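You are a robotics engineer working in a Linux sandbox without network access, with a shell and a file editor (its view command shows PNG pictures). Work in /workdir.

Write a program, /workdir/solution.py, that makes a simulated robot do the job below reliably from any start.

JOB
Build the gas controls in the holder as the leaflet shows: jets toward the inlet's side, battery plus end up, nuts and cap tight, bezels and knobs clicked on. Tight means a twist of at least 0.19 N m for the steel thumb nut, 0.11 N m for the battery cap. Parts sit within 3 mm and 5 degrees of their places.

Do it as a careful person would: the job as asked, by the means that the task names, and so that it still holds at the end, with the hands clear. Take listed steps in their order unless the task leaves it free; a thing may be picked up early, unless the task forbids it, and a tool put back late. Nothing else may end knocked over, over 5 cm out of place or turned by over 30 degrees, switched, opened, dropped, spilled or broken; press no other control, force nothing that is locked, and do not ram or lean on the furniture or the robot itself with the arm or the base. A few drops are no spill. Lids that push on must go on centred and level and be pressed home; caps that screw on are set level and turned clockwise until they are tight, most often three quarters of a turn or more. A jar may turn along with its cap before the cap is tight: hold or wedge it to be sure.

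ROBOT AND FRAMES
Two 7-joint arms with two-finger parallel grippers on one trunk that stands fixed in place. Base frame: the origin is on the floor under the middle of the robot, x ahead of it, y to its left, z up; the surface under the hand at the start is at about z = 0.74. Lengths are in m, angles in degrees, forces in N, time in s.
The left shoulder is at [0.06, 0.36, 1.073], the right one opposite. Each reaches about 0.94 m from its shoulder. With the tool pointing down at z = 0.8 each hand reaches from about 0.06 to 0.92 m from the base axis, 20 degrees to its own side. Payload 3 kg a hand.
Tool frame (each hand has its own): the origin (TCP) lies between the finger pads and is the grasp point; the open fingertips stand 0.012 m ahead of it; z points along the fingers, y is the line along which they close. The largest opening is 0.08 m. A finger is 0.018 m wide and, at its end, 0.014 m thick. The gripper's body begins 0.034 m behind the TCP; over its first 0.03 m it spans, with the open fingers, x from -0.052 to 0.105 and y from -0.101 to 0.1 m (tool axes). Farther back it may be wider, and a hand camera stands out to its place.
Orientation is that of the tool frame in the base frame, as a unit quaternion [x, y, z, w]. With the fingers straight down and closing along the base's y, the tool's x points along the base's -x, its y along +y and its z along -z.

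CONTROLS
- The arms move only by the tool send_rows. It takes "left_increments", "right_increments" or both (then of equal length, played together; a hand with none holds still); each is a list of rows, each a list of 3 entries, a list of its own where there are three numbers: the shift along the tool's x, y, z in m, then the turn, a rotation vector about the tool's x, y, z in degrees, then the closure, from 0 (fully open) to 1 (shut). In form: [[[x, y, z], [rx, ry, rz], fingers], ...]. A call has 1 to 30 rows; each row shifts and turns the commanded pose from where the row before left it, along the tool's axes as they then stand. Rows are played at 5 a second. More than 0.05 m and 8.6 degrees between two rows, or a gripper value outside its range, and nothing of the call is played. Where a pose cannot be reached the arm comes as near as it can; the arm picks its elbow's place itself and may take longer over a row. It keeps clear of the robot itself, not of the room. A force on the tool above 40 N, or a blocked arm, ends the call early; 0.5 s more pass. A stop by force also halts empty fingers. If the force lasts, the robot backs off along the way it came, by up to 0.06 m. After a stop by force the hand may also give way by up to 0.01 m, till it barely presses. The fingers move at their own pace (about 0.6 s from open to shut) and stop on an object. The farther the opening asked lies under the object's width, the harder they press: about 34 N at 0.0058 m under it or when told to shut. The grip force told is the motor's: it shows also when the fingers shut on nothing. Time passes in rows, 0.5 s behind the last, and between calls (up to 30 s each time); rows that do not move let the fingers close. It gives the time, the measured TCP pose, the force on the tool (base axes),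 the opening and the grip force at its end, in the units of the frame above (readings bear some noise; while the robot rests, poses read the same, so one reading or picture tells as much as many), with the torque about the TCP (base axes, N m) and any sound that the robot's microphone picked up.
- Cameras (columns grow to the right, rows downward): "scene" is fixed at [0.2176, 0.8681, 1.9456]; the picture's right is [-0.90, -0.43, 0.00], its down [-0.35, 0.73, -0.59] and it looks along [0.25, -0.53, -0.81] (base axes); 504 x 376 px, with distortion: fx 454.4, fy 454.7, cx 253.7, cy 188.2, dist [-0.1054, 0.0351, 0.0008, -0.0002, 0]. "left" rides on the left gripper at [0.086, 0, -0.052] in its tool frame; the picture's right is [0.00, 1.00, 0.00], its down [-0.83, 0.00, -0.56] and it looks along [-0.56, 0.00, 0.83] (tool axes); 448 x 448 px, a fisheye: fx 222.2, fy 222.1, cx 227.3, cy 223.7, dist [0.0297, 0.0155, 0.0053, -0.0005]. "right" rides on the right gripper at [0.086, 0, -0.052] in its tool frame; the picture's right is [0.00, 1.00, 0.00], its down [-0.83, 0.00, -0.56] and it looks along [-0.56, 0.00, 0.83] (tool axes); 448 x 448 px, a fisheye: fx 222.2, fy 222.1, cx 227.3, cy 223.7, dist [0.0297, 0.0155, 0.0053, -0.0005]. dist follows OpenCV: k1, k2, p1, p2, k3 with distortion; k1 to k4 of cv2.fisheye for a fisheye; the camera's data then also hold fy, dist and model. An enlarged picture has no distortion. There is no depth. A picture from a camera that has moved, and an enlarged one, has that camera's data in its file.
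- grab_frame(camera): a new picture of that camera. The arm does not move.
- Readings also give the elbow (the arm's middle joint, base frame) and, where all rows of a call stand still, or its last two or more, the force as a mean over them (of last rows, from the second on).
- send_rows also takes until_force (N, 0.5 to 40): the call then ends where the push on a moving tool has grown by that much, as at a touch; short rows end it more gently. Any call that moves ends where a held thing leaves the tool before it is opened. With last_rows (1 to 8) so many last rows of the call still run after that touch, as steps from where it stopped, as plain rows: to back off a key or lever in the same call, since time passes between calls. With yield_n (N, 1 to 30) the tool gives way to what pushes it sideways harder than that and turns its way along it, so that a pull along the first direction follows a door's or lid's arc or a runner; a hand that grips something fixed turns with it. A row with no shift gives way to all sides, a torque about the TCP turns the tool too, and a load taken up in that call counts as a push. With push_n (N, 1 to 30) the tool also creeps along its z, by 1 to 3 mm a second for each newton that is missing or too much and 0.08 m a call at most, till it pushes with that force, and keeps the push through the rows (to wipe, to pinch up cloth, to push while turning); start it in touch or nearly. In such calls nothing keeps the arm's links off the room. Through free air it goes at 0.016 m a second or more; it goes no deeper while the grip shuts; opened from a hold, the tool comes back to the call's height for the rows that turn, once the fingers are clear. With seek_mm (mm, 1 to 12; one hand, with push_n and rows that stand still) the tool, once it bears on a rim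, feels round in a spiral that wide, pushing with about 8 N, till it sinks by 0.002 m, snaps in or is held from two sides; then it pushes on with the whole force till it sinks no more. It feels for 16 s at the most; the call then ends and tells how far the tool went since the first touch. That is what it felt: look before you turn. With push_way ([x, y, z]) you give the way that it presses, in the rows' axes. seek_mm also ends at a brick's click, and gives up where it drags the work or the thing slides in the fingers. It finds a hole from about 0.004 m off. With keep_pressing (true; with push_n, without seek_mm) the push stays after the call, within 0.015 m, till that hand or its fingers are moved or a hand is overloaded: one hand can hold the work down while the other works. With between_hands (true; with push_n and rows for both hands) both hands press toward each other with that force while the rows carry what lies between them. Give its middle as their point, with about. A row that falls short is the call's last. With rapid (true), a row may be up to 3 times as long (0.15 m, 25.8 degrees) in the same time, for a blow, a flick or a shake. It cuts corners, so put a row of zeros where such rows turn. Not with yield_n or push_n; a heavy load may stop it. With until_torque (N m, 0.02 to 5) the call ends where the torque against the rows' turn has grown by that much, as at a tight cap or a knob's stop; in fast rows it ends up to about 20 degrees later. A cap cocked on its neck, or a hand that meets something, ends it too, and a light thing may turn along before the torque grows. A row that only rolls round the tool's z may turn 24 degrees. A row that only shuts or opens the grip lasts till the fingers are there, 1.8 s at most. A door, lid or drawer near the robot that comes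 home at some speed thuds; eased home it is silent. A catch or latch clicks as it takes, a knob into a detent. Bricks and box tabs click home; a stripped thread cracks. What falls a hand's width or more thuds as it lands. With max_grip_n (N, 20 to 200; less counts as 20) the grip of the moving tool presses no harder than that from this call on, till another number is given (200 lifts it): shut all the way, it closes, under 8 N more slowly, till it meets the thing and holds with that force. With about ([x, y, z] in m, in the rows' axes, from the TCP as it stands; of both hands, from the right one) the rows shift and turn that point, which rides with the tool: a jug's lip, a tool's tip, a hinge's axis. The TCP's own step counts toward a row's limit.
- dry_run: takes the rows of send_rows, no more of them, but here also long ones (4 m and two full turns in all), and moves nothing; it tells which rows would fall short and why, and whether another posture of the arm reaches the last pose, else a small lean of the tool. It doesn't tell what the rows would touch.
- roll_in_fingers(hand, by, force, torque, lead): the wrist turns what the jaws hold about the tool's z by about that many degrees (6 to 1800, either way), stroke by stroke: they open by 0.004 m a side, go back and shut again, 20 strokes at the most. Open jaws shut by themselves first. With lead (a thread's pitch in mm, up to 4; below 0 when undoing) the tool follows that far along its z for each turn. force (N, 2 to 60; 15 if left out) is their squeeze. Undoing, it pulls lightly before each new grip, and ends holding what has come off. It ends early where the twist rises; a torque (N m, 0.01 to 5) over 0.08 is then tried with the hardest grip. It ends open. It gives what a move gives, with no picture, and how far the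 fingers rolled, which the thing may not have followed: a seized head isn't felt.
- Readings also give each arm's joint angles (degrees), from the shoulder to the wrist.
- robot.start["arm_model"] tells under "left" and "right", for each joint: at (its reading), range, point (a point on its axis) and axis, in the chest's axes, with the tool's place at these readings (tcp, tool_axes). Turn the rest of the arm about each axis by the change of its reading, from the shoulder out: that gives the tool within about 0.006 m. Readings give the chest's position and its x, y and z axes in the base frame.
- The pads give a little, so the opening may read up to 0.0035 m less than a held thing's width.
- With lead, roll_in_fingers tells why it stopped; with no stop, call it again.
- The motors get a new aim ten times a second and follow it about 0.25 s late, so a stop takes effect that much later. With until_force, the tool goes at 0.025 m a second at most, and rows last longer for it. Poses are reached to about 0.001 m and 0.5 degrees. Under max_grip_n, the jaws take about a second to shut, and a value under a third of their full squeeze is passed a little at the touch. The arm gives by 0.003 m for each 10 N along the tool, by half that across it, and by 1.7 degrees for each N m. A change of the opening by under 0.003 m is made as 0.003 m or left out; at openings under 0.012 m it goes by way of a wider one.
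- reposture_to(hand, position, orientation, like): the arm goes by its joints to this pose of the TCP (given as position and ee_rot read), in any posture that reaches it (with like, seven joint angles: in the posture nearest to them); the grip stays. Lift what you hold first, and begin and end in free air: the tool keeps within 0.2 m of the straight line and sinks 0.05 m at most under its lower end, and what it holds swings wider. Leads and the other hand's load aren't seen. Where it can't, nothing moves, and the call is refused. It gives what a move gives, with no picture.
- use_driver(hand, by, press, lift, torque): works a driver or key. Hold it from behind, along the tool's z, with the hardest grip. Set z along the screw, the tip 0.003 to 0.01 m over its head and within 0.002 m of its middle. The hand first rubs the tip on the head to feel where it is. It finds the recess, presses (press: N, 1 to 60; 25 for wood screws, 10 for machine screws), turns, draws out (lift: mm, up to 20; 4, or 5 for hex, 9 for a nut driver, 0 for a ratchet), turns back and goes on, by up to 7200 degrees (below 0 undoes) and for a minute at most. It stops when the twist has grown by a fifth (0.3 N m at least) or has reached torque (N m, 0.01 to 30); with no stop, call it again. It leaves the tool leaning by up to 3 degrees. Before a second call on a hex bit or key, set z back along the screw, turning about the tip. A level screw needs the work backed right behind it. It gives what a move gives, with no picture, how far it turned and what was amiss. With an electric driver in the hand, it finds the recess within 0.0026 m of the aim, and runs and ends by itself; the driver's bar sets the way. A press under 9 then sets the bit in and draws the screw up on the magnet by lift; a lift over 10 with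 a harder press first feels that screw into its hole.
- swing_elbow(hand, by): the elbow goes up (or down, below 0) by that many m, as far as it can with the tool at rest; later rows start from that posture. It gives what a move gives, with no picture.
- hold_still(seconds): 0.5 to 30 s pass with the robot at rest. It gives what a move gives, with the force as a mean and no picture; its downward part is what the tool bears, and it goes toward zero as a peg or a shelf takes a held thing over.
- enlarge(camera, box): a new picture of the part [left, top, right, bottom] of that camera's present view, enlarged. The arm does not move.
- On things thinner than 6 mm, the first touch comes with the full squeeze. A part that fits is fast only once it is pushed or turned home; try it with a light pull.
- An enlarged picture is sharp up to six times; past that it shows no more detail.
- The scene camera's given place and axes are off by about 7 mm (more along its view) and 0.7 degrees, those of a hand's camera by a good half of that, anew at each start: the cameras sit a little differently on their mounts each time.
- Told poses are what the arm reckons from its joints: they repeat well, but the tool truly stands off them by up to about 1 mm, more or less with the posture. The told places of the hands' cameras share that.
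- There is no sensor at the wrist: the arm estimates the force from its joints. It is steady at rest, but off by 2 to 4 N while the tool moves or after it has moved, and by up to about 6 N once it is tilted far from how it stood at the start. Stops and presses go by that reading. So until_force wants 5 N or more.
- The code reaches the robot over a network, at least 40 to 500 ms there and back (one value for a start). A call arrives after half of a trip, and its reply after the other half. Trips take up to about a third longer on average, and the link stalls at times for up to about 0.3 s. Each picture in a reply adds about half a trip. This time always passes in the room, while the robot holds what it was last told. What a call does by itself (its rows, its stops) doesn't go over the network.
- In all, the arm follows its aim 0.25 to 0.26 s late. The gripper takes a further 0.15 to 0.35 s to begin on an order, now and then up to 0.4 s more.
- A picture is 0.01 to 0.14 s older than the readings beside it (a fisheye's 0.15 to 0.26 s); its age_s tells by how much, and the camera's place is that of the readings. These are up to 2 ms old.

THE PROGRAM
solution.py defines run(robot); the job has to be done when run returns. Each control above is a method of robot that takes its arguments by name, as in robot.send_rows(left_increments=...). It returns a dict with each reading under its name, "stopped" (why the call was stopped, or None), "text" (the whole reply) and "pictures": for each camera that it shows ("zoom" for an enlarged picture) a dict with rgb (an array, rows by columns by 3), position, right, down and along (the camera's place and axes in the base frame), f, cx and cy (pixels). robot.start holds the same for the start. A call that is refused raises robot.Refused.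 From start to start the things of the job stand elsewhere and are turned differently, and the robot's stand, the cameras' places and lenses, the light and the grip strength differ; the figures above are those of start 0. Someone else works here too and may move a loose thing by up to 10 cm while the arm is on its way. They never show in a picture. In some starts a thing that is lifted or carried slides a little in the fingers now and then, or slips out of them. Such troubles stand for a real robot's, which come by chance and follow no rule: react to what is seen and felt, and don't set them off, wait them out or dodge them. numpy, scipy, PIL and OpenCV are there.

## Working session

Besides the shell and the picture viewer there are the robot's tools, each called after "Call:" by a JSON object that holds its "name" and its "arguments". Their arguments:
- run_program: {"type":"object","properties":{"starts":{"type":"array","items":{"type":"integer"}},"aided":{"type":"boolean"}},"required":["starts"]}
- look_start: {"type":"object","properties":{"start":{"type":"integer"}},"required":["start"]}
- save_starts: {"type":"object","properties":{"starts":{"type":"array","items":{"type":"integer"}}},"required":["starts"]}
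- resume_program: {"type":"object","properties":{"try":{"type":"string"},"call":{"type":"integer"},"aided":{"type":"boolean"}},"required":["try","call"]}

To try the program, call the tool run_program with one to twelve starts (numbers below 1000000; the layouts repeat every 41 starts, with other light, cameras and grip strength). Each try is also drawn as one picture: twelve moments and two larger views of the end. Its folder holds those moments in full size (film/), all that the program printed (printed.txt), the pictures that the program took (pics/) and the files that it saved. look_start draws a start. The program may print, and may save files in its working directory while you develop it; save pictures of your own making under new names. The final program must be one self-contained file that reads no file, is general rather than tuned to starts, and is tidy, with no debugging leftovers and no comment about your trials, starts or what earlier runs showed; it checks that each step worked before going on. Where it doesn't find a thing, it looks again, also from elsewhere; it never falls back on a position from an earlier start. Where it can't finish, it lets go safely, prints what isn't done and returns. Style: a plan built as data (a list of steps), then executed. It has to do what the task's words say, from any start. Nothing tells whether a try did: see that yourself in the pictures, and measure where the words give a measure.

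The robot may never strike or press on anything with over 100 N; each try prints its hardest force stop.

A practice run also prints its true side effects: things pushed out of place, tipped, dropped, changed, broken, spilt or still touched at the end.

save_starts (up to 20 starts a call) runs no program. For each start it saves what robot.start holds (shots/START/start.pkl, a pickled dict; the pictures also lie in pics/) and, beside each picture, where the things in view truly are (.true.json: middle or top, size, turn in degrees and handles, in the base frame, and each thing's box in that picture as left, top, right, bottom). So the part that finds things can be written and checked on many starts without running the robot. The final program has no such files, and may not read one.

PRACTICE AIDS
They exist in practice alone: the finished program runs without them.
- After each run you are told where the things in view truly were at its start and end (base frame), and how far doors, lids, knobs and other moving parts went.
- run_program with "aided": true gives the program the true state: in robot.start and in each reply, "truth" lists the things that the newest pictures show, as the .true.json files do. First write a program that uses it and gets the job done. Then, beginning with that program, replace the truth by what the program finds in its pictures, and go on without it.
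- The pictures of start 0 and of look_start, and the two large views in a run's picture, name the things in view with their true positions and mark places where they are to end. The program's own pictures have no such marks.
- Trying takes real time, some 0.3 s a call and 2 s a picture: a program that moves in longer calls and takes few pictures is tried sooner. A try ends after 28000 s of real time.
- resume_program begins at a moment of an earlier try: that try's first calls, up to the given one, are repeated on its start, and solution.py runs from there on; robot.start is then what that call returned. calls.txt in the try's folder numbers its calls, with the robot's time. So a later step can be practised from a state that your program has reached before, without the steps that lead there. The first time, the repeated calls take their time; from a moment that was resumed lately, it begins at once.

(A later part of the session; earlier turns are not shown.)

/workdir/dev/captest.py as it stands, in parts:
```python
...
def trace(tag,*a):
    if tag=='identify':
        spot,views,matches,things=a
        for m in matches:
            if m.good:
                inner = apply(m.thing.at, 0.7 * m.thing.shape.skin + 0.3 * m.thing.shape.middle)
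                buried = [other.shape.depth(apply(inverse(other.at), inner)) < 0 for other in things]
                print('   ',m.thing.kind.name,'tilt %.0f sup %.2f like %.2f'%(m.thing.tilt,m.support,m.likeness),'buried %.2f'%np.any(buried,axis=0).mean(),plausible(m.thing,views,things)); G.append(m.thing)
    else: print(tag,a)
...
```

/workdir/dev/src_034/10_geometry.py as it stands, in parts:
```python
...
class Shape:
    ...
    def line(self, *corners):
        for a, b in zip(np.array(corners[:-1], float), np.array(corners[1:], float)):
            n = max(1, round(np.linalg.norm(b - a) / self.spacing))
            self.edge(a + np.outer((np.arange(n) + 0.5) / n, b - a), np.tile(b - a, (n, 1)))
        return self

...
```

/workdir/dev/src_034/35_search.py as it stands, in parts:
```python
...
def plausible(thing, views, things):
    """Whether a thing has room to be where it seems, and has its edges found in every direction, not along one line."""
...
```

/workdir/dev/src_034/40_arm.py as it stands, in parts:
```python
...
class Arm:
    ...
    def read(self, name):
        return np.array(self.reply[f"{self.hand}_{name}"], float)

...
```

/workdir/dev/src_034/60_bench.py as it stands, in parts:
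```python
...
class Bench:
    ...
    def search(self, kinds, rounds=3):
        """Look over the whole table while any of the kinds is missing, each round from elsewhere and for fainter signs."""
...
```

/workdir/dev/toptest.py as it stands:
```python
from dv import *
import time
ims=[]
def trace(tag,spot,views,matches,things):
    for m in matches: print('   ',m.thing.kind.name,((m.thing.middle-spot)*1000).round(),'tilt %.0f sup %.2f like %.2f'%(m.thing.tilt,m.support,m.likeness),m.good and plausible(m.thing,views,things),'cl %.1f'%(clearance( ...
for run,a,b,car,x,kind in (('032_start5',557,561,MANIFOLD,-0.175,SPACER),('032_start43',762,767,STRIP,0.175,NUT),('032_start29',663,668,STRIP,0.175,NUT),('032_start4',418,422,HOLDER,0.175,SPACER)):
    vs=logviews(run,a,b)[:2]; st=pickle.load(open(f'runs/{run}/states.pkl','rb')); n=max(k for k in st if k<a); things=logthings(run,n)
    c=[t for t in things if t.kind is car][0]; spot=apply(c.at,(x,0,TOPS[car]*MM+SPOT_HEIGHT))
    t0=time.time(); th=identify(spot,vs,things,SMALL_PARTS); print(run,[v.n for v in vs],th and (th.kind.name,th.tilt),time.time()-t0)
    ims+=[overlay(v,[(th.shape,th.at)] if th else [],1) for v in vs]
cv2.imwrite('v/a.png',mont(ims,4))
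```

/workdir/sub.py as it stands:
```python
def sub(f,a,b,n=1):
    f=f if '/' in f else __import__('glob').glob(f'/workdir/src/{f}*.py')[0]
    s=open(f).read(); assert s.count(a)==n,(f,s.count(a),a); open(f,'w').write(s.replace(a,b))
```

```bash
cd /workdir && grep -n "plausible" src/*.py dev/trace.py && python3 - <<'E'
from sub import sub
sub('35','''def plausible(thing, views, things):
    """Whether a thing has room to be where it seems, and has its edges found in every direction, not along one line."""
''','''def plausible(match, views, things):
    """Whether a thing has room to be where it seems, and has its edges found in every direction, not along one line.

    Shapes have no holes, so a thing that is seen clearly may overlap more with what it sits on.
    """
    thing = match.thing
''')
sub('35','''np.any(buried, axis=0).mean() < 0.15 and not twice''','''np.any(buried, axis=0).mean() < (0.35 if match.support > 0.55 else 0.15) and not twice''')
sub('35','''plausible(match.thing, views, things)]''','''plausible(match, views, things)]''')
E
sed -i 's/plausible(m.thing,/plausible(m,/' dev/trace.py dev/captest.py dev/toptest.py; sed -i 's/plausible(m.thing, /plausible(m, /' dev/trace.py; ./py dev/captest.py; cat dev/warn.py; ./py dev/warn.py 035 | cut -c1-220 | head -80
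```

```text
src/35_search.py:135:def plausible(thing, views, things):
src/35_search.py:232:    matches = [match for match in matches if match.good and plausible(match.thing, views, things)]
dev/trace.py:47:            print(n, 'top', m.thing.kind.name, (apply(inverse(things[0].at), m.thing.middle) * 1000).round(), 'tilt %.0f sup %.2f like %.2f' % (m.thing.tilt, m.support, m.likeness), plausible(m.thing, views, things), 'cl %.1f' % (clearance(m.thing.skin, things) * 1000))
[787, 788, 789, 790, 792, 793, 794, 795]
    cap tilt 30 sup 0.66 like 0.99 buried 0.17 True
    cap tilt 30 sup 0.66 like 0.99 buried 0.17 True
Thing(kind=Kind(name='cap', shape=<dv.Shape object at 0x7f22f34f2b70>, count=1, grips=(Grip(x=0, z=12, width=30, turns=None, cost=0.0, endwise=False),), keyed=False, askew=24), at=array([[ 0.2533, -0.9283,  0.2721,  0.6884],
       [ 0.8326,  0.3524,  0.4273, -0.0272],
       [-0.4925,  0.1183,  0.8622,  0.8465],
       [ 0.    ,  0.    ,  0.    ,  1.    ]]), loose=True, seen=True)
left (np.float64(2.0360097047414207), np.float64(0.0), array([0.   , 0.   , 0.012]))
right None
('left', np.float64(2.9805550776285665), np.float64(0.0))
import sys,re,glob
for d in sys.argv[1:]:
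  for f in sorted(glob.glob(f'/workdir/runs/{d}*/full.txt')):
    print('#',f.split('/')[-2]); L=open(f).read().split('\n'); cur=''; rel=0
    for l in L:
        w=False
        if l.startswith('=='):
            cur=' '.join(l.split()[2:5]); rel+='relocate' in l
            m=re.search(r'cost ([\d.]+)',l); w=float(m[1])>8
        elif l.startswith('missing'): w=l!='missing []'
        elif re.match(r'\d+ (measure|aim|load)',l):
            s=float(re.search(r'sup ([\d.]+)',l)[1]); w=s<0.45
            if ' load ' in l:
                v=[float(x) for x in re.findall(r'-?\d+\.?\d*',l[l.index(' d '):])]; w|=max(map(abs,v[:3]))>2.5 or max(map(abs,v[3:5]))>3
            if ' aim ' in l:
                v=[float(x) for x in re.findall(r'-?\d+\.?\d*',l[l.index('aim'):])]; w|=max(map(abs,v[:3]))>2.2
        elif re.match(r'\d+ (seek|p28|p35|undo|TROUBLE|pull)',l): w=True
        elif re.match(r'\d+ placed',l):
            v=[float(x) for x in re.findall(r'-?\d+\.?\d*',l[l.index('['):])]; w=max(map(abs,v[:3]))>(2.4 if 'battery' in l else 1.5)
        elif re.match(r'[a-z]+( \d)?: ',l): w=True
        if w: print('  ',f'[{cur}]',re.sub(r' +',' ',l)[:170])
    print('   relocations',rel)
# 035_start42
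   [relocate valve left] 232 load gap 6.1 sup 0.56 d [-2.04 0.01 3.11] [-0. -0.12 0.12]
   [relocate valve right] == 272 relocate valve right cost 12.6 from [0.601 0.254 0.752] tilt 90 hold [ 8. -0. 52.] slant -40.0 yaw 157 lean 50 -> [ 0.557 -0.031 0.806] yaw 90 lean 40
   [fit spacer 1] 339 load gap 14.4 sup 0.55 d [5.36 0.07 2.82] [-0.33 1.97 12.23]
   [fit spacer 1] 345 seek True at [ 0.57 -5.01 2.53] F [-2. 1.3 1.6] T [-0.1 -0.05 0.07] gap 0.0144 ['the left tool went since', 'stop 5 (left hand): it s']
   [fit spacer 2] 379 pull strip [ 0.855 -0.0883 0.7802] 19.999999999999993 [-0.045 0. 0. ]
   [fit spacer 2] 392 pulled at [-42.85 -0.49 -5.37] F [ 3.7 0.4 10.4] T [-0.19 0.24 -0.1 ] gap 0.0 []
   [fit strip right] 437 TROUBLE ['advance', 'fit_in', '<genexpr>', 'insert', 'travel', 'moved']
   [fit strip right] strip: test drop
   [fit strip right] 445 measure strip [0.683 0.0855 0.8349] tilt 0.1 sup 0.34 like 0.57 [ -0.45 -3.89 -31.22] mm [-0.06 -0.02 -0.65] deg
   [fit strip right] 477 pull strip [ 0.8479 -0.0803 0.781 ] 19.999999999999993 [-0.045 0. 0. ]
   [fit strip right] 488 pulled at [-41.94 -0.04 -5.79] F [4.7 0.9 8.5] T [-0.14 0.09 -0.18] gap 0.0 []
   [fit strip right] 552 seek False at [-0.63 -1.88 1.23] F [1.7 0.7 5.2] T [-0.11 0.33 -0.22] gap 0.0224 ['the right tool went sinc']
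   [fit strip right] 558 load gap 22.4 sup 0.74 d [ 6.14 -0.2 -2.55] [-1.17 -1.05 -3.25]
   [fit strip right] 564 seek True at [-2.28 -2.11 1.33] F [ 2.1 2.9 -1. ] T [-0.57 0.15 -0.18] gap 0.022 ['the right tool went sinc', 'stop 5 (right hand): it ']
   [fit strip right] 565 TROUBLE ['advance', 'fit_in']
   [fit strip right] strip: it does not go in
   [fit strip right] 570 load gap 22.0 sup 0.72 d [ 5.35 -0.34 -1.61] [-0.79 -0.88 -2.66]
   [fit cap left] 727 TROUBLE ['advance', 'fit_in', '<genexpr>', 'insert', 'travel', 'moved']
   [fit cap left] cap: test drop
   [fit cap left] 733 measure cap [ 0.6907 -0.0226 0.8577] tilt 19.5 sup 0.30 like 0.86 [ 1.88 0.12 -30.79] mm [-12.79 -15.42 -41.55] deg
   [fit cap left] cap: no cap was found
   [fit bezel 1] 1206 TROUBLE ['advance', 'fit_in', '<genexpr>', 'insert', 'travel', 'moved']
   [fit bezel 1] bezel 1: test drop
   [fit bezel 1] 1211 measure bezel [0.6955 0.2042 0.8209] tilt 5.7 sup 0.13 like 0.11 [-10.43 9.56 -45.4 ] mm [ 0.27 5.64 -19.41] deg
   [relocate bezel left] == 1299 relocate bezel left cost 8.1 from [0.606 0.199 0.747] tilt 180 hold [ 0. 0. -1.5] slant 170.0 yaw -18 lean 10 -> [ 0.479 -0.083 0.756] yaw -48 lean 10
   [relocate bezel left] 1332 TROUBLE ['advance', '<genexpr>', 'relocate', 'turn_over', 'travel', 'moved']
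   [relocate bezel left] bezel 3: test drop
   [relocate bezel left] 1371 TROUBLE ['advance', '<genexpr>', 'relocate', 'turn_over', 'put_down', 'travel', 'moved', 'move']
   [relocate bezel left] bezel 3: it slipped out of the right hand
   relocations 8
# 035_start45
   [fit spacer 2] 306 TROUBLE ['advance', 'fit_in', '<genexpr>', 'insert', 'travel', 'moved']
   [fit spacer 2] spacer 2: test drop
   [fit spacer 2] 313 measure spacer [ 0.5895 -0.0197 0.8037] tilt 5.8 sup 0.17 like 0.78 [ -4.1 -4. -72.89] mm [-6.11 0.88 0.84] deg
   [fit spacer 2] 320 pull spacer [0.6117 0.0449 0.8065] 0.0 [0.0435 0.0116 0. ]
   [fit spacer 2] 334 pulled at [ 45.01 11.72 -12.28] F [3.8 0.5 3.8] T [-0.14 0.08 0.06] gap 0.0 []
   [relocate spacer left] == 367 relocate spacer left cost 17.1 from [ 0.38 -0.064 0.747] tilt 91 hold [-9.9 1.2 30.9] slant -45.0 yaw -138 lean 46 -> [ 0.38 -0.115 0.774] yaw -90 lean 34
   [fit bezel 1] 589 TROUBLE ['advance', 'fit_in', '<genexpr>', 'insert', 'travel', 'moved']
   [fit bezel 1] bezel 1: test drop
   [fit bezel 1] 731 p28 at [-0.15 -0.4 0.05] F [-1.3 -2.5 5.5] T [-0.2 -0.1 -0.2] gap 0.0147 ['heard: snap', 'stop 19 (right hand): fo']
   [fit bezel 2] bezel 3: no bezel was found
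   [fit knob 1] 1198 TROUBLE ['advance', 'fit_in', '<genexpr>', 'insert', 'travel', 'moved']
   [fit knob 1] knob 1: test drop
   [fit knob 1] 1203 measure knob [0.5831 0.2425 0.8755] tilt 4.9 sup 0.19 like 0.38 [ 0.35 -6.15 -14.74] mm [ 3.87 -4.01 87.9 ] deg
   [fit knob 2] 1274 load gap 36.0 sup 0.65 d [ 0.16 -0.17 6.9 ] [-0.15 -3.95 0.05]
   [fit knob 3] 1330 load gap 37.1 sup 0.60 d [-0.48 -0. 2.72] [-0.01 -0.2 -0.39]
   relocations 6
# 035_start46
   [relocate valve left] == 241 relocate valve left cost 10.2 from [0.568 0.115 0.752] tilt 90 hold [-8. 0. 42.] slant -50.0 yaw -130 lean 40 -> [ 0.421 -0.112 0.797] yaw -120 lean 46
   [relocate valve left] 253 TROUBLE ['advance', '<genexpr>', 'relocate', 'put_down', 'travel', 'moved']
   [relocate valve left] valve 3: test drop
   [relocate valve left] == 264 relocate valve left cost 10.9 from [ 0.473 -0.042 0.752] tilt 90 hold [ 5.5 0. 42. ] slant 65.0 yaw -121 lean 25 -> [ 0.417 -0.122 0.798] yaw -90 lean 53
   [fit spacer 2] 388 TROUBLE ['advance', 'fit_in', '<genexpr>', 'insert', 'travel', 'moved']
   [fit spacer 2] spacer 2: test drop
   [fit spacer 2] 393 measure spacer [ 0.6418 -0.1773 0.8108] tilt 3.5 sup 0.24 like 0.69 [ 1.38 -3.68 -68.1 ] mm [ -2.63 3.29 -109.91] deg
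   [relocate spacer right] == 422 relocate spacer right cost 12.9 from [ 0.428 -0.123 0.748] tilt 90 hold [-10. 0. 25.] slant 65.0 yaw -160 lean 25 -> [ 0.436 -0.119 0.768] yaw 30 lean 54
   [relocate nut right] == 567 relocate nut right cost 14.4 from [0.428 0.028 0.751] tilt 90 hold [-10. 0. 9.5] slant -40.0 yaw 146 lean 50 -> [0.429 0.109 0.756] yaw 90 lean 16
   [relocate cap right] 667 load gap 29.8 sup 0.86 d [ 0.9 -0.75 0.47] [-0.05 4.24 -0.12]
   [relocate cap left] == 675 relocate cap left cost 8.3 from [0.439 0.07 0.757] tilt 86 hold [ 1.8 -2.4 12.2] slant -40.0 yaw -123 lean 46 -> [0.483 0.027 0.758] yaw -0 lean 16
   [relocate cap left] 690 TROUBLE ['advance', '<genexpr>', 'relocate', 'put_down', 'travel', 'moved']
   [relocate cap left] cap: test drop
   [fit bezel 2] 797 TROUBLE ['advance', 'fit_in', '<genexpr>', 'insert', 'travel', 'moved']
   [fit bezel 2] bezel 2: test drop
   [fit bezel 2] 802 measure bezel [0.6324 0.023 0.8297] tilt 23.4 sup 0.16 like 0.19 [ -5.89 7.92 -37.4 ] mm [ 10.19 -23.54 -84.61] deg
   [relocate bezel left] == 862 relocate bezel left cost 9.0 from [0.559 0.039 0.747] tilt 180 hold [-0. -0. -1.5] slant 170.0 yaw -7 lean 10 -> [ 0.489 -0.033 0.756] yaw -37 lean 10
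   relocations 14
# 035_start47
   [relocate bezel right] 134 TROUBLE ['advance', '<genexpr>', 'relocate', 'put_down', 'travel', 'moved']
   [relocate bezel right] manifold: test drop
   [fit valve 1] 203 load gap 6.1 sup 0.65 d [ 0.9 -0.06 13.9 ] [ 0.12 -0.21 -0.09]
   [relocate valve left] == 235 relocate valve left cost 8.4 from [0.439 0.067 0.766] tilt 89 hold [ 0.8 5.5 42.1] slant -50.0 yaw -43 lean 39 -> [0.43 0.068 0.797] yaw -90 lean 46
   [fit valve 2] 276 TROUBLE ['advance', 'fit_in', '<genexpr>', 'insert', 'travel', 'moved']
   [fit valve 2] valve 2: test drop
   [relocate valve right] == 308 relocate valve right cost 13.5 from [0.416 0.132 0.752] tilt 90 hold [ 8. -0. 52.] slant -50.0 yaw -169 lean 40 -> [0.423 0.123 0.806] yaw 120 lean 50
   [relocate valve left] 374 TROUBLE ['advance', '<genexpr>', 'relocate', 'put_down', 'travel', 'moved', 'move']
   [relocate valve left] valve 3: it slipped out of the left hand
   [relocate valve right] == 380 relocate valve right cost 13.3 from [0.534 0.06 0.752] tilt 90 hold [ 8. 0. 42.] slant 65.0 yaw -7 lean 25 -> [0.436 0.066 0.799] yaw 30 lean 53
   [relocate spacer right] == 479 relocate spacer right cost 15.9 from [0.429 0.076 0.747] tilt 90 hold [-10. 0.2 24.9] slant -40.0 yaw 152 lean 50 -> [0.429 0.127 0.767] yaw 90 lean 33
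   [fit nut 1] 587 TROUBLE ['advance', 'fit_in', 'take', 'moved', 'move']Traceback (most recent call last):
  File "/workdir/dev/warn.py", line 21, in <module>
    if w: print('  ',f'[{cur}]',re.sub(r' +',' ',l)[:170])
          ~~~~~^^^^^^^^^^^^^^^^^^^^^^^^^^^^^^^^^^^^^^^^^^^
BrokenPipeError: [Errno 32] Broken pipe
```

```bash
cd /workdir && ./py dev/warn.py 035 > /tmp/w.txt; tail -n +81 /tmp/w.txt | grep -v -E "test drop|'moved'\]|relocate .* cost" | cut -c1-190
```

```text
   [fit nut 1] nut 1: it slipped out of the left hand
   [fit bezel 1] 786 p28 at [0.61 0.32 0.54] F [1.6 1. 4.5] T [-0.12 0.07 0.08] gap 0.0152 ['heard: snap', 'stop 19 (right hand): fo']
   [fit bezel 2] 809 seek True at [-0.16 -1.35 1.44] F [-0.7 1.1 0. ] T [ 0.03 -0.15 0.08] gap 0.0464 ['the right tool went sinc', 'stop 5 (right hand): it ']
   [fit bezel 2] 818 pull bezel [ 0.5774 -0.1616 0.7797] 0.0 [-0.045 0. 0. ]
   [fit bezel 2] 829 pulled at [-45.95 0.24 -19.84] F [-0.3 1.4 2.3] T [-0.04 -0.05 0.14] gap 0.0 []
   [relocate nut right] 843 measure nut [ 0.5921 -0.0777 0.8426] tilt 125.8 sup 0.20 like 0.93 [6.31 0.4 1.67] mm [ 3.26 9.69 -0.23] deg
   [relocate nut right] 845 TROUBLE ['advance', '<genexpr>', 'relocate', '<genexpr>', 'relocate', 'take', 'grip']
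   [relocate nut right] bezel 3: the nut is not where it was
   [fit knob 1] 915 TROUBLE ['advance', 'fit_in', 'take', 'moved', 'move']
   [fit knob 1] knob 1: it slipped out of the right hand
   [fit knob 2] 961 measure knob [ 0.6993 -0.4694 0.7531] tilt 0.2 sup 0.38 like 0.75 [-0.06 0.51 -0.05] mm [ 0.16 -0.17 -1.22] deg
   [fit knob 2] 966 TROUBLE ['advance', 'fit_in', 'take', 'grip']
   [fit knob 2] knob 2: the knob is not where it was
   [fit knob 3] 1035 TROUBLE ['advance', 'fit_in', '<genexpr>', 'insert', 'travel', 'moved', 'move']
   [fit knob 3] knob 3: it slipped out of the right hand
   relocations 13
# 035_start51
   [fit valve 2] 293 measure valve [0.6035 0.0633 0.8121] tilt 4.7 sup 0.13 like 0.46 [ 0.33 5.26 -39.98] mm [ 4.39 -0.41 -0.03] deg
   [fit bezel 2] 667 measure bezel [0.5952 0.0669 0.8201] tilt 3.5 sup 0.14 like 0.29 [ -2.27 -8.29 -50.32] mm [ -3.45 2.07 121.03] deg
   [fit bezel 2] 744 seek True at [-0.07 1.76 1.45] F [-0.7 -1.3 1.1] T [-0.09 0.04 0.03] gap 0.0464 ['the left tool went since', 'stop 5 (left hand): it s']
   [relocate knob right] 878 measure knob [ 0.7362 -0.4748 0.7531] tilt 179.2 sup 0.40 like 0.99 [-0.13 0.34 -0.05] mm [ 0.09 -1.13 -168.13] deg
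   relocations 8
# 035_start53
   [fit spacer 2] 398 load gap 13.7 sup 0.35 d [-1.64 -0.45 7.73] [-0.71 13.86 4.18]
   [fit spacer 2] 398 TROUBLE ['advance', 'fit_in', '<genexpr>', 'insert', 'look_at_load']
   [fit spacer 2] spacer 2: the spacer is not in the fingers as it was
   [fit spacer 2] 401 load gap 13.7 sup 0.23 d [-28.97 -2.5 31.93] [ -0.47 -9.98 -10.63]
   [fit nut 1] 497 measure nut [0.5549 0.2531 0.8199] tilt 4.3 sup 0.18 like 1.00 [ 2.67 -15.63 -50.37] mm [ -4.95 -2.45 156.7 ] deg
   [fit nut 2] 619 measure nut [ 0.5457 -0.0793 0.8309] tilt 3.6 sup 0.14 like 1.00 [ 13.76 32.07 -38.38] mm [ 3.32 -1.85 27.76] deg
   [fit bezel 3] 819 measure bezel [0.5312 0.0428 0.831 ] tilt 20.0 sup 0.14 like 0.08 [-37.85 9.89 -56.54] mm [ 16.82 -2.95 -17.4 ] deg
   [fit bezel 3] 869 p28 at [ 0.72 -0.36 0.5 ] F [-0.5 0.4 1.4] T [0.19 0.07 0.09] gap 0.0152 ['heard: snap', 'stop 15 (left hand): for']
   [fit knob 3] 956 load gap 36.6 sup 0.59 d [ 0.04 -0.28 4.21] [ 0.05 -0.22 -6.66]
   [fit knob 3] 970 p28 at [ 1.14 0.65 -1.77] F [-1.2 2.2 1.8] T [-0.15 -0.06 0.16] gap 0.0148 ['heard: snap', 'stop 16 (right hand): fo']
   relocations 8
# 035_start60
   [fit valve 1] 173 measure valve [0.5534 0.0436 0.8129] tilt 4.4 sup 0.12 like 0.46 [ -1.53 4.66 -39.6 ] mm [4.38 0.22 0.07] deg
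   [fit valve 1] 222 load gap 6.2 sup 0.64 d [-2.47 0.87 1.98] [ 0.22 3.62 -0.8 ]
   [relocate valve right] 286 TROUBLE ['advance', '<genexpr>', 'relocate', 'take', 'grip', 'measure', 'views_from', 'travel', 'moved', 'move']
   [relocate valve right] valve 3: the right hand did not get there (out of reach)
   [relocate valve left] 296 TROUBLE ['advance', '<genexpr>', 'relocate', 'take', 'grip']
   [relocate valve left] valve 3: the valve has to be taken another way
   [relocate valve right] 353 TROUBLE ['advance', '<genexpr>', 'relocate', 'take', 'grip', 'measure', 'views_from', 'travel', 'moved', 'move']
   [relocate valve right] valve 3: the right hand did not get there (out of reach)
   [relocate valve right] 359 TROUBLE ['advance', '<genexpr>', 'relocate', 'take', 'grip', 'measure', 'views_from', 'travel', 'moved', 'move']
   [relocate valve right] valve 3: the right hand did not get there (out of reach)
   [relocate valve right] 397 load gap 6.0 sup 0.62 d [3.83 0.6 4.24] [-0.01 0.17 -0.28]
   [fit bezel 3] 817 seek True at [-0.51 1.83 0.67] F [-0.4 -3. 3.4] T [-0.07 0.05 -0.36] gap 0.0459 ['the right tool went sinc', 'stop 5 (right hand): it ']
   [fit knob 3] 895 aim [-2.51 -1.02 0.08] mm [0. 0. 0.] deg sup 0.59
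   relocations 11
# 035_start61
   [fit bezel 2] 530 p28 at [0.89 0.18 0.9 ] F [-0.1 -0.4 -0.8] T [-0.01 0.24 0.09] gap 0.0148 ['heard: snap', 'stop 19 (right hand): fo']
   relocations 2
# 035_start64
   [fit spacer 1] 351 seek True at [-0.58 -0.07 0.24] F [0.5 1. 0.4] T [-0.21 0.08 0.02] gap 0.0141 ['the right tool went sinc', 'stop 5 (right hand): it ']
   [fit spacer 2] 379 seek True at [ 0.26 -0.68 0.7 ] F [1. 1.5 0. ] T [-0.1 0.18 0.06] gap 0.0144 ['the right tool went sinc', 'stop 5 (right hand): it ']
   [fit bezel 2] 613 measure bezel [ 0.5457 -0.03 0.8197] tilt 1.7 sup 0.15 like 0.15 [ 10.13 -6.9 -48.04] mm [ -2.67 -0.76 165.15] deg
   [fit bezel 2] 682 seek False at [-0.64 3.07 0.02] F [ 1. -0.9 3.7] T [-0.15 -0.08 0.17] gap 0.0459 ['the left tool went since']
   [fit bezel 3] 722 p28 at [ 1. -0. 1.08] F [ 1.4 0.2 -0.2] T [-0.11 0.18 0.27] gap 0.015 ['heard: snap', 'stop 16 (left hand): for']
   relocations 6
# 035_start65
   [relocate manifold left] 154 load gap 20.0 sup 0.61 d [ 14.98 4.18 -18.19] [-0.68 0.74 0.15]
   [relocate manifold left] 158 load gap 19.8 sup 0.45 d [-16.76 3.27 5.72] [13.76 1.66 -0.47]
   [relocate manifold left] 167 measure manifold [ 0.3524 -0.0993 0.7732] tilt 0.8 sup 0.32 like 0.97 [ 0.76 -3.25 -0.96] mm [ 0.78 0.02 -0.18] deg
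   [fit manifold left] 253 seek True at [-0.03 0.36 -0.11] F [ 4.5 -0.1 -2.6] T [-0.32 0.28 0.23] gap 0.02 ['the left tool went since', 'stop 5 (left hand): it s']
   [fit valve 2] 301 TROUBLE ['advance', 'fit_in', '<genexpr>', 'insert', 'travel', 'moved', 'move']
   [fit valve 2] valve 2: it slipped out of the left hand
   [relocate valve left] 385 pull valve [0.6445 0.0618 0.7896] 0.0 [0.0435 0.0116 0. ]
   [relocate valve left] 396 pulled at [ 43.72 10.08 -13.3 ] F [-0.2 -0.1 8.8] T [-0.11 0.29 0.08] gap 0.0 []
   [relocate valve left] 411 measure valve [0.6874 0.0737 0.7507] tilt 92.1 sup 0.43 like 0.97 [-0.21 -0.27 0.3 ] mm [-0.42 -1.44 -0.24] deg
   [relocate valve left] 438 TROUBLE ['advance', '<genexpr>', 'relocate', 'put_down', 'travel', 'moved', 'move']
   [relocate valve left] valve 3: it slipped out of the left hand
   [relocate valve left] 455 TROUBLE ['advance', '<genexpr>', 'relocate', 'take', 'grip', 'measure', 'views_from', 'travel', 'moved', 'move']
   [relocate valve left] valve 3: the left hand did not get there (out of reach)
   [fit spacer 2] 556 seek True at [-0.25 0.96 -0.04] F [ 3.6 -0.1 0.3] T [-0.17 0.22 0.09] gap 0.014 ['the left tool went since', 'stop 5 (left hand): it s']
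   [fit strip right] 605 TROUBLE ['advance', 'fit_in', 'take', 'moved', 'move']
   [fit strip right] strip: it slipped out of the right hand
   [fit cap right] 814 measure cap [ 0.5889 -0.176 0.858 ] tilt 7.8 sup 0.14 like 0.17 [ 3.32 -1.37 -32.55] mm [ 10.6 -4.77 -175.17] deg
   [relocate cap left] 832 TROUBLE ['advance', '<genexpr>', 'relocate', 'take', 'moved', 'move']
   [relocate cap left] cap: it slipped out of the left hand
   [fit bezel 1] 933 TROUBLE ['advance', 'fit_in', '<genexpr>', 'insert', 'travel', 'moved', 'move']
   [fit bezel 1] bezel 1: it slipped out of the left hand
   [fit bezel 3] 1068 seek True at [-0.18 -1.27 1.18] F [ 0.6 2.7 -0.5] T [-0.18 0.09 0.04] gap 0.046 ['the right tool went sinc', 'stop 5 (right hand): it ']
   [fit knob 3] 1281 p28 at [ 0.77 -0.92 0.07] F [ 2. -1.1 4.8] T [0.15 0.11 0.06] gap 0.0156 ['heard: snap', 'stop 21 (left hand): for']
   relocations 18
# 035_start68
   [relocate nut left] 133 TROUBLE ['advance', '<genexpr>', 'relocate', 'take', 'moved', 'move']
   [relocate nut left] manifold: it slipped out of the left hand
   [fit valve 3] 315 load gap 6.2 sup 0.60 d [-1.74 0.52 1.54] [-0.03 3.2 -1.26]
   [fit spacer 2] 378 measure spacer [ 0.6879 -0.0773 0.8173] tilt 10.9 sup 0.20 like 0.74 [-17.82 -15.12 -61.72] mm [ 8.71 -13.98 165.98] deg
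   [relocate knob right] 453 pull strip [ 0.8613 -0.1049 0.7797] 19.999999999999993 [-0.045 0. 0. ]
   [relocate knob right] 464 pulled at [-42.18 0.98 -4.48] F [7.6 2.8 9.6] T [-0.09 0.2 0.02] gap 0.0 []
   [fit nut 1] 534 aim [ 0.2 2.21 -0.13] mm [0. 0. 0.] deg sup 0.62
   [fit battery right] 618 measure battery [ 0.6896 -0.0276 0.8255] tilt 8.2 sup 0.35 like 0.00 [ -3.22 -5.43 -74.47] mm [ -5.84 -11.45 -175.38] deg
   [fit bezel 1] 775 load gap 45.6 sup 0.65 d [ 0.16 -0.16 4.85] [-0.23 0.33 -6.51]
   [fit bezel 2] 806 TROUBLE ['advance', 'fit_in', '<genexpr>', 'insert', 'travel', 'moved', 'move']
   [fit bezel 2] bezel 2: it slipped out of the right hand
   [fit knob 1] 878 aim [-2.02 -0.35 -0.01] mm [0. 0. 0.] deg sup 0.42
   [fit knob 3] 974 TROUBLE ['advance', 'fit_in', '<genexpr>', 'insert', 'travel', 'moved', 'move']
   [fit knob 3] knob 3: it slipped out of the right hand
   relocations 8
# 035_start70
   [fit bezel 3] 627 measure bezel [ 0.5947 -0.0566 0.8167] tilt 24.1 sup 0.20 like 0.07 [ 14.48 -8.51 -51.79] mm [ 28.12 -24.6 -172.82] deg
   relocations 5
```

```bash
cd /workdir && python3 - <<'E'
import glob,re,collections
d=collections.defaultdict(list)
for f in sorted(glob.glob('runs/0[23][0-9]_start*/printed.txt')):
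    r,s=re.search(r'(\d+)_start(\d+)',f).groups()
    if int(r)<25: continue
    m=re.search(r'built (\d+)',open(f).read())
    if m and int(r) not in (33,34): d[int(s)%41].append(f'{r}:{s}={m[1]}')
for k in range(30): print(k,d[k])
E
grep -n "trace" src/*.py | cut -c1-170; awk 'length>130' src/*.py | wc -l; awk 'length>120' src/*.py | wc -l
```

```text
0 ['028:0=17']
1 ['032:1=13', '035:42=16']
2 ['028:2=17', '032:43=8']
3 ['028:3=17']
4 ['028:4=12', '031:4=5', '032:4=5', '035:45=16']
5 ['032:5=5', '035:46=17']
6 ['028:6=17', '035:47=17']
7 ['028:7=8', '031:7=17']
8 ['027:8=17']
9 ['028:9=17']
10 ['032:10=17', '035:51=17']
11 ['028:11=17']
12 ['028:12=17', '035:53=17']
13 ['028:13=17', '032:54=7']
14 ['027:14=17']
15 ['028:15=17', '032:56=0']
16 ['028:16=16', '031:16=17']
17 ['031:17=17']
18 ['031:18=17']
19 ['031:19=13', '032:19=15', '035:60=17']
20 ['025:20=7', '026:20=12', '032:20=15', '035:61=17']
21 ['031:21=17']
22 ['031:22=17']
23 ['031:23=3', '032:23=0', '035:64=17']
24 ['027:24=17', '035:65=17']
25 ['031:25=17']
26 ['031:26=17']
27 ['027:27=17', '032:27=0', '035:68=17']
28 ['031:28=17']
29 ['032:29=8', '035:70=17']
src/35_search.py:235:    trace("identify", spot, views, matches, things) if floor > TABLE + MM or size > 1 else None
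src/70_skills.py:25:        trace("measure", thing, match, views)
src/70_skills.py:65:        trace("grasp", arm, tool)
src/70_skills.py:93:        trace("load", arm, views, at, support)
src/70_skills.py:138:                trace("relocate", transfer)
src/70_skills.py:163:        trace("relocate", first)
src/70_skills.py:173:            trace("say", taker, "meet", tool)
src/70_skills.py:189:        trace("relocate", transfer)
src/70_skills.py:193:            trace("say", arm, "rolled", tool)
src/70_skills.py:195:        trace("say", arm, "down", tool)
src/70_skills.py:207:        trace("pull", thing.kind.name, tool[:3, 3], angle_between(tool[:3, 2], -UP), way)
src/70_skills.py:215:                trace("say", arm, "pulled", tool)
src/70_skills.py:266:def trace(*_):
src/80_build.py:64:            trace("mark", self)
src/80_build.py:122:        trace("aim", step, base, at, support, views, self)
src/80_build.py:130:        trace("fit", step, transfer)
src/80_build.py:162:        trace("placed", step, seat.at, thing)
src/80_build.py:187:            trace("measure", thing, match, views)
src/80_build.py:205:        trace("say", arm, "entry", seat @ hold.tool)
src/80_build.py:207:        trace("say", arm, "press", seat @ hold.tool)
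src/80_build.py:209:        trace("say", arm, f"seek {felt}", seat @ hold.tool) if "since" in arm.reply["text"] else None
src/80_build.py:223:            trace("say", arm, "roll", seat, 80)
src/80_build.py:234:            trace("say", arm, "undo", None, 80)
src/80_build.py:251:                trace("say", arm, f"p{force}", tool)
7
57
```

```bash
cd /workdir && awk 'length>120 {print FILENAME":"FNR": "$0}' src/*.py | sed 's/^src\///' ; sed -n 118,156p src/50_planning.py; sed -n 104,138p src/30_vision.py
```

```text
20_models.py:79:     return Shape("white").lathe([(7, 0), (7.45, 0.45), (7.45, 35.55), (7, 36)], rings=(0, 1, 2, 3)).ring(4.5, 36).ring(4.5, 0).done()
20_models.py:136:     """A keyed kind has to be turned the right way. One that is let go up to askew degrees off upright comes to stand."""
20_models.py:150: MANIFOLD = Kind("manifold", manifold_shape(), 1, tuple(Grip(x, 11, 20, ACROSS, abs(x) / 20) for x in range(-60, 61, 15)))
20_models.py:157: SPACER = Kind("spacer", spacer_shape(), 2, (Grip(0, 25, 15), Grip(0, 31, 15, cost=1), Grip(0, 18, 15, cost=2), Grip(0, 6, 15, cost=3),
20_models.py:204: WRIST = Shape("black", grain=6).box((-54, -26), (-17, 17), (-87, -41), False).box((66, 109), (-17, 17), (-87, -42), False)
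30_vision.py:23:     """An enlarged picture with its camera's pose, the table's colour in it, and the (shape, pose) pairs that block it."""
30_vision.py:66:         for shape, at, margin in [(*b, 0.7 * MM) for b in self.blockers] + [(t.shape, t.at, -0.5 * MM) for t in blockers]:
35_search.py:16:     """The view's edges that belong to none of the things. Boards, and whatever is under the floor, may carry new ones."""
35_search.py:40:         np.maximum.at(grid, (direction[inside], i[inside] + half, j[inside] + half), (steepness / (steepness + 3))[inside])
35_search.py:56:     """How well edge points, as the view shows them, lie on the edges of its grid, for each shift by up to reach cells."""
35_search.py:123:     """A thing that seems all but level, fitted as level if the pictures bear that out, and not sunk into its support."""
35_search.py:165:     grid = edge_grid(views, blockers, centre, cell, reach + int(np.linalg.norm(shape.points[face], axis=1).max() / cell) + 2)
35_search.py:168:         scores = correlate(grid, edge_cells(apply(at, shape.points[face]), shape.tangents[face] @ at[:3, :3].T, centre, cell), reach)
35_search.py:192:         return [turn("z", spin) @ turn("y", pitch) @ turn("x", roll) for spin in range(0, 360, 3) for pitch in (-10, -5, 0, 5, 10)
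35_search.py:224:                 scores = scores + np.array([np.roll(seen, np.round(rise * (slant - slants[0]) / cell).astype(int), (0, 1))
40_arm.py:57:         """Elbow-up joint angles for the poses, and whether they reach them within the joints' ranges, with a bent wrist."""
40_arm.py:90:         """How far the housing of the wrist's bend keeps from the table and the things, in the worst of these postures."""
40_arm.py:174:         self.command("reposture_to", position=goal[:3, 3].tolist(), orientation=Rotation.from_matrix(goal[:3, :3]).as_quat().tolist(),
40_arm.py:247:         view = View(self.call("enlarge", camera=self.hand, box=list(map(float, box)))["pictures"]["zoom"], self.mount, self.grey)
50_planning.py:31:     corners = np.vstack([PALM.corners, WRIST.corners, *((FINGER.corners + (0, opening / 2, 0)) * (1, s, 1) for s in (1, -1))])
50_planning.py:62:         angles = np.array(list(product(grip.turns or level + np.arange(0, 360, 15), (90, -90) if grip.endwise else slants)))
50_planning.py:67:         leans, rooms = np.degrees(np.arccos(np.clip(-rises, -1, 1))), over_table(thing.at @ tools, grip.width * MM + 0.007)
50_planning.py:84:     poses = [tool @ shift(0, 0, -back) for back in (0.015, 0.03, BACK_OFF)] + [shift(0, 0, rise) @ tool for rise in rises]
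50_planning.py:93:     q, reached = arm.kinematics.solve([tool, tool @ shift(0, 0, -BACK_OFF), shift(0, 0, 0.045) @ tool, shift(0, 0, 0.11) @ tool])
50_planning.py:98:     strain = max(0.0, np.degrees(abs(q[0, 4])) - 60) + 2 * max(0.0, 25 - np.degrees(np.abs(arm.kinematics.limits[6] - q[0, 6]).min()))
50_planning.py:185:         for hold, short in product(reachable_holds(arm, Thing(BY_A_STUD, bar.at), np.arange(-150, 151, 5.0)), (0, 14, 28)):
50_planning.py:200:     """An arm, a pose of its shut fingertips just over one of the spots on a thing, and one of the ways to drag it, or None."""
50_planning.py:202:     for arm, (rank, spot), yaw, lean in product(arms, enumerate(spots), range(0, 360, 15), (0, -10, 10, -20, 20, -30, 30)):
50_planning.py:203:         tool = pose(spot + 6 * MM * UP) @ turn("z", yaw) @ turn("y", lean) @ DOWN @ shift(np.sign(lean) * 9 * MM, 0, -0.012)
50_planning.py:226:         return spot_cost(spot, np.linalg.norm((spot - arm.kinematics.shoulder)[:2]), things)[1] + max(0.0, 0.36 - spot[0]) * 50
50_planning.py:231:     ways = [way for way in ways if clearance(np.vstack([skin + way * share for share in np.linspace(0, 1, 7)]), things) > least]
50_planning.py:265:         cost, corners = hold.cost + facing_cost(arm, thing.at @ hold.tool), apply(inverse(hold.tool), thing.shape.corners)
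50_planning.py:385:     for route in chain(routes(arm, arm.aim, goal), ([aside, *rest] for aside in asides for rest in routes(arm, aside, goal))):
50_planning.py:389:             wanted = [min(0.012, *(room + max(0.0, distance(tool, end) - 0.05) / 5 for end, room in ends)) for tool in poses]
50_planning.py:402:     """Poses from which the camera sees a point well: one near the offset first, then each well apart from the others."""
50_planning.py:420:         best = next((option for option in sorted(options, key=cost) if room_along(arm, option[:1], things) > 0.015), None)
60_bench.py:101:             match = find_flat(kind, level * MM, self.holder.at @ near, reach, turns, [view for _, view in views], self.things)
60_bench.py:131:         spots = [spot for spot in unexplained(wide, self.things, self.holder.at, least) if np.abs(spot - centre).max() < half]
60_bench.py:143:             spots = apply(carrier.at, [(end * x, 0, TOPS[carrier.kind] * MM + SPOT_HEIGHT) for x in (0.025, 0.075, 0.125, 0.175)])
60_bench.py:155:         """Look over the whole table while any of the kinds is missing, each round from elsewhere and for fainter signs."""
60_bench.py:166:             for carrier in sorted((thing for thing in self.things if thing.kind in TOPS), key=lambda thing: -thing.middle[2]):
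60_bench.py:171:         """Find the holder, set the cameras right by it, and list what is on the table. Tells whether the first two worked."""
70_skills.py:24:         match = judge(thing.kind, refit(thing.shape, thing.at, views, blockers=others, widest=5)[0], views, others, WIDTHS[-1:])
70_skills.py:38:         spot, fell = thing.middle * (1, 1, 0) + TABLE * UP, thing.corners[:, 2].max() > TABLE + thing.shape.high[2] + 6 * MM
70_skills.py:92:         at, support = refit(shape, expected.at, views, (0, 1, 2, 4, 5) if small else EVERY_WAY, axes=tool[:3, :3], widest=8)
70_skills.py:99:         if small and np.linalg.norm(across) < 1.5 * MM and abs(moved @ ray) < 6 * MM and angle_between(at[:3, 2], expected.at[:3, 2]) < 3:
70_skills.py:123:         """Make one move toward having a thing upright at a free spot where it is useful. Tells whether one was found."""
70_skills.py:201:         """Slide a thing along one of the ways, with shut fingertips on one of the spots. Tells whether that could be tried."""
80_build.py:7:     """The twist to tighten with (N m), the lead to follow (mm), and about how far it turns till it is tight (degrees)."""
80_build.py:49:         """Work at a step till it is done, its part is not to be found, or the tries are used up. Tells whether it is done."""
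80_build.py:116:             stops = islice(vantages(arm, point, 0.19, self.things), 2) if mark[0] else viewpoints(arm, tool, point, self.things)
80_build.py:120:         at, support = max(refit(base.shape, base.at, views, free, others), fit(base.shape, level, views, WIDTHS[-4:], free, others),
80_build.py:167:             self.travel(arm, min(overs, key=lambda tool: hand_cost(arm, shift(0, 0, -0.035) @ tool, 0.015, self.others(thing))))
80_build.py:186:             match = max((judge(step.kind, at, views, others, WIDTHS[-2:]) for at in fits), key=lambda m: m.support + m.likeness)
80_build.py:217:         """Turn the held part till it is tight, also under a new grip. If it doesn't catch the thread, take it off again."""
80_build.py:265:     *[Step(f"nut {n}", NUT, "manifold", (x, 0, 58.5), entry=10, marks=((0, 0, 5),), slack=8.3, thread=Thread(0.26, 1.0, 2160))
80_build.py:271:     *[Step(f"knob {n}", KNOB, f"valve {n}", (0, 0, 49.5), entry=13.5, marks=((0, 0, 6),), slack=6, let_go=1.5, clicks=True)
@dataclass
class Transfer:
    """An arm takes a thing with a hold, and brings the tool to a pose."""
    arm: Arm
    hold: Hold
    tool: np.ndarray
    cost: float


def cheapest(transfers, things, place_cost):
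    """The best of the transfers once the room at both ends is counted in, or None."""
    best, picks = None, {}
    for transfer in sorted(transfers, key=lambda t: t.cost):
        if best and transfer.cost > best.cost - 0.5:
            break
        if transfer.hold not in picks:
            picks[transfer.hold] = pick_cost(transfer.arm, transfer.hold, things)
        transfer.cost += picks[transfer.hold]
        if transfer.cost < (best.cost if best else np.inf):
            transfer.cost += place_cost(transfer)
            if transfer.cost < (best.cost if best else np.inf):
                best = transfer
    return best


def reachable_holds(arm, thing, slants, endwise=False):
    in_range = np.linalg.norm((thing.middle - arm.kinematics.shoulder)[:2]) < 0.9 + thing.shape.radius
    found = holds(thing, slants, endwise) if in_range else []
    if not found:
        return []
    return [hold for hold, reached in zip(found, arm.reaches([thing.at @ hold.tool for hold in found])) if reached]


def facing_cost(arm, tool):
    """The cost of a tool turned far from the way that the arm points."""
    return abs(wrap(heading(tool[:3, 1]) - 90 - heading(tool[:3, 3] - arm.kinematics.shoulder))) / 180


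def plan_fitting(arm, thing, step, target, things):

    def nearest_edges(self, uv, normal, sigma):
        """How far along its normal each point is from an edge of the picture, and the trust in that."""
        steps = np.arange(-np.ceil(2.5 * sigma) - 1, np.ceil(2.5 * sigma) + 2)
        line = uv[:, None] + steps[:, None] * normal[:, None]
        dx, dy = sample(self.dx, line), sample(self.dy, line)
        nx, ny = normal[:, :1, None].astype(np.float32), normal[:, 1:, None].astype(np.float32)
        across = np.sqrt(((dx * nx + dy * ny) ** 2).sum(2))
        aslant = ((dy * nx - dx * ny) ** 2).sum(2)[:, 1:-1]
        before, here, after = across[:, :-2], across[:, 1:-1], across[:, 2:]
        peak = (here > before) & (here >= after)
        where = steps[1:-1] + np.where(peak, (after - before) / (2 * (2 * here - before - after) + 1e-6), 0)
        clear = np.maximum(here - 1.5 * self.noise, 0)
        weight = peak * clear / (clear + 2.0) * (here ** 2 / (here ** 2 + aslant + 1e-6)) ** 4
        weight = weight * np.exp(-0.5 * (where / sigma) ** 2)
        total = weight.sum(1)
        return (weight * where).sum(1) / (total + 1e-9), np.minimum(total, weight.max(1) * 1.5)

    def misfit(self, points, tangents, width):
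        """For edge points: the way in which the picture can move each, how far it would (m), and the trust in that."""
        uv, normal, slope = self.normals(points, tangents)
        scale = np.median(np.linalg.norm(slope, axis=1))
        offset, weight = self.nearest_edges(uv, normal, max(width * MM * scale, 1.0))
        return slope / scale, offset / scale, weight


def nudge(step):
    """A small shift and turn, given as six numbers."""
    return pose(step[:3], cv2.Rodrigues(np.array(step[3:], float))[0])


def fit(shape, at, views, widths, free=EVERY_WAY, blockers=(), axes=np.eye(3), every=1):
    """Move a shape till its edges lie on those of the pictures; widths tells how far to look (mm), stage by stage.

    free lists the shifts (0 to 2) and turns (3 to 5) that may change, along the given axes.
```

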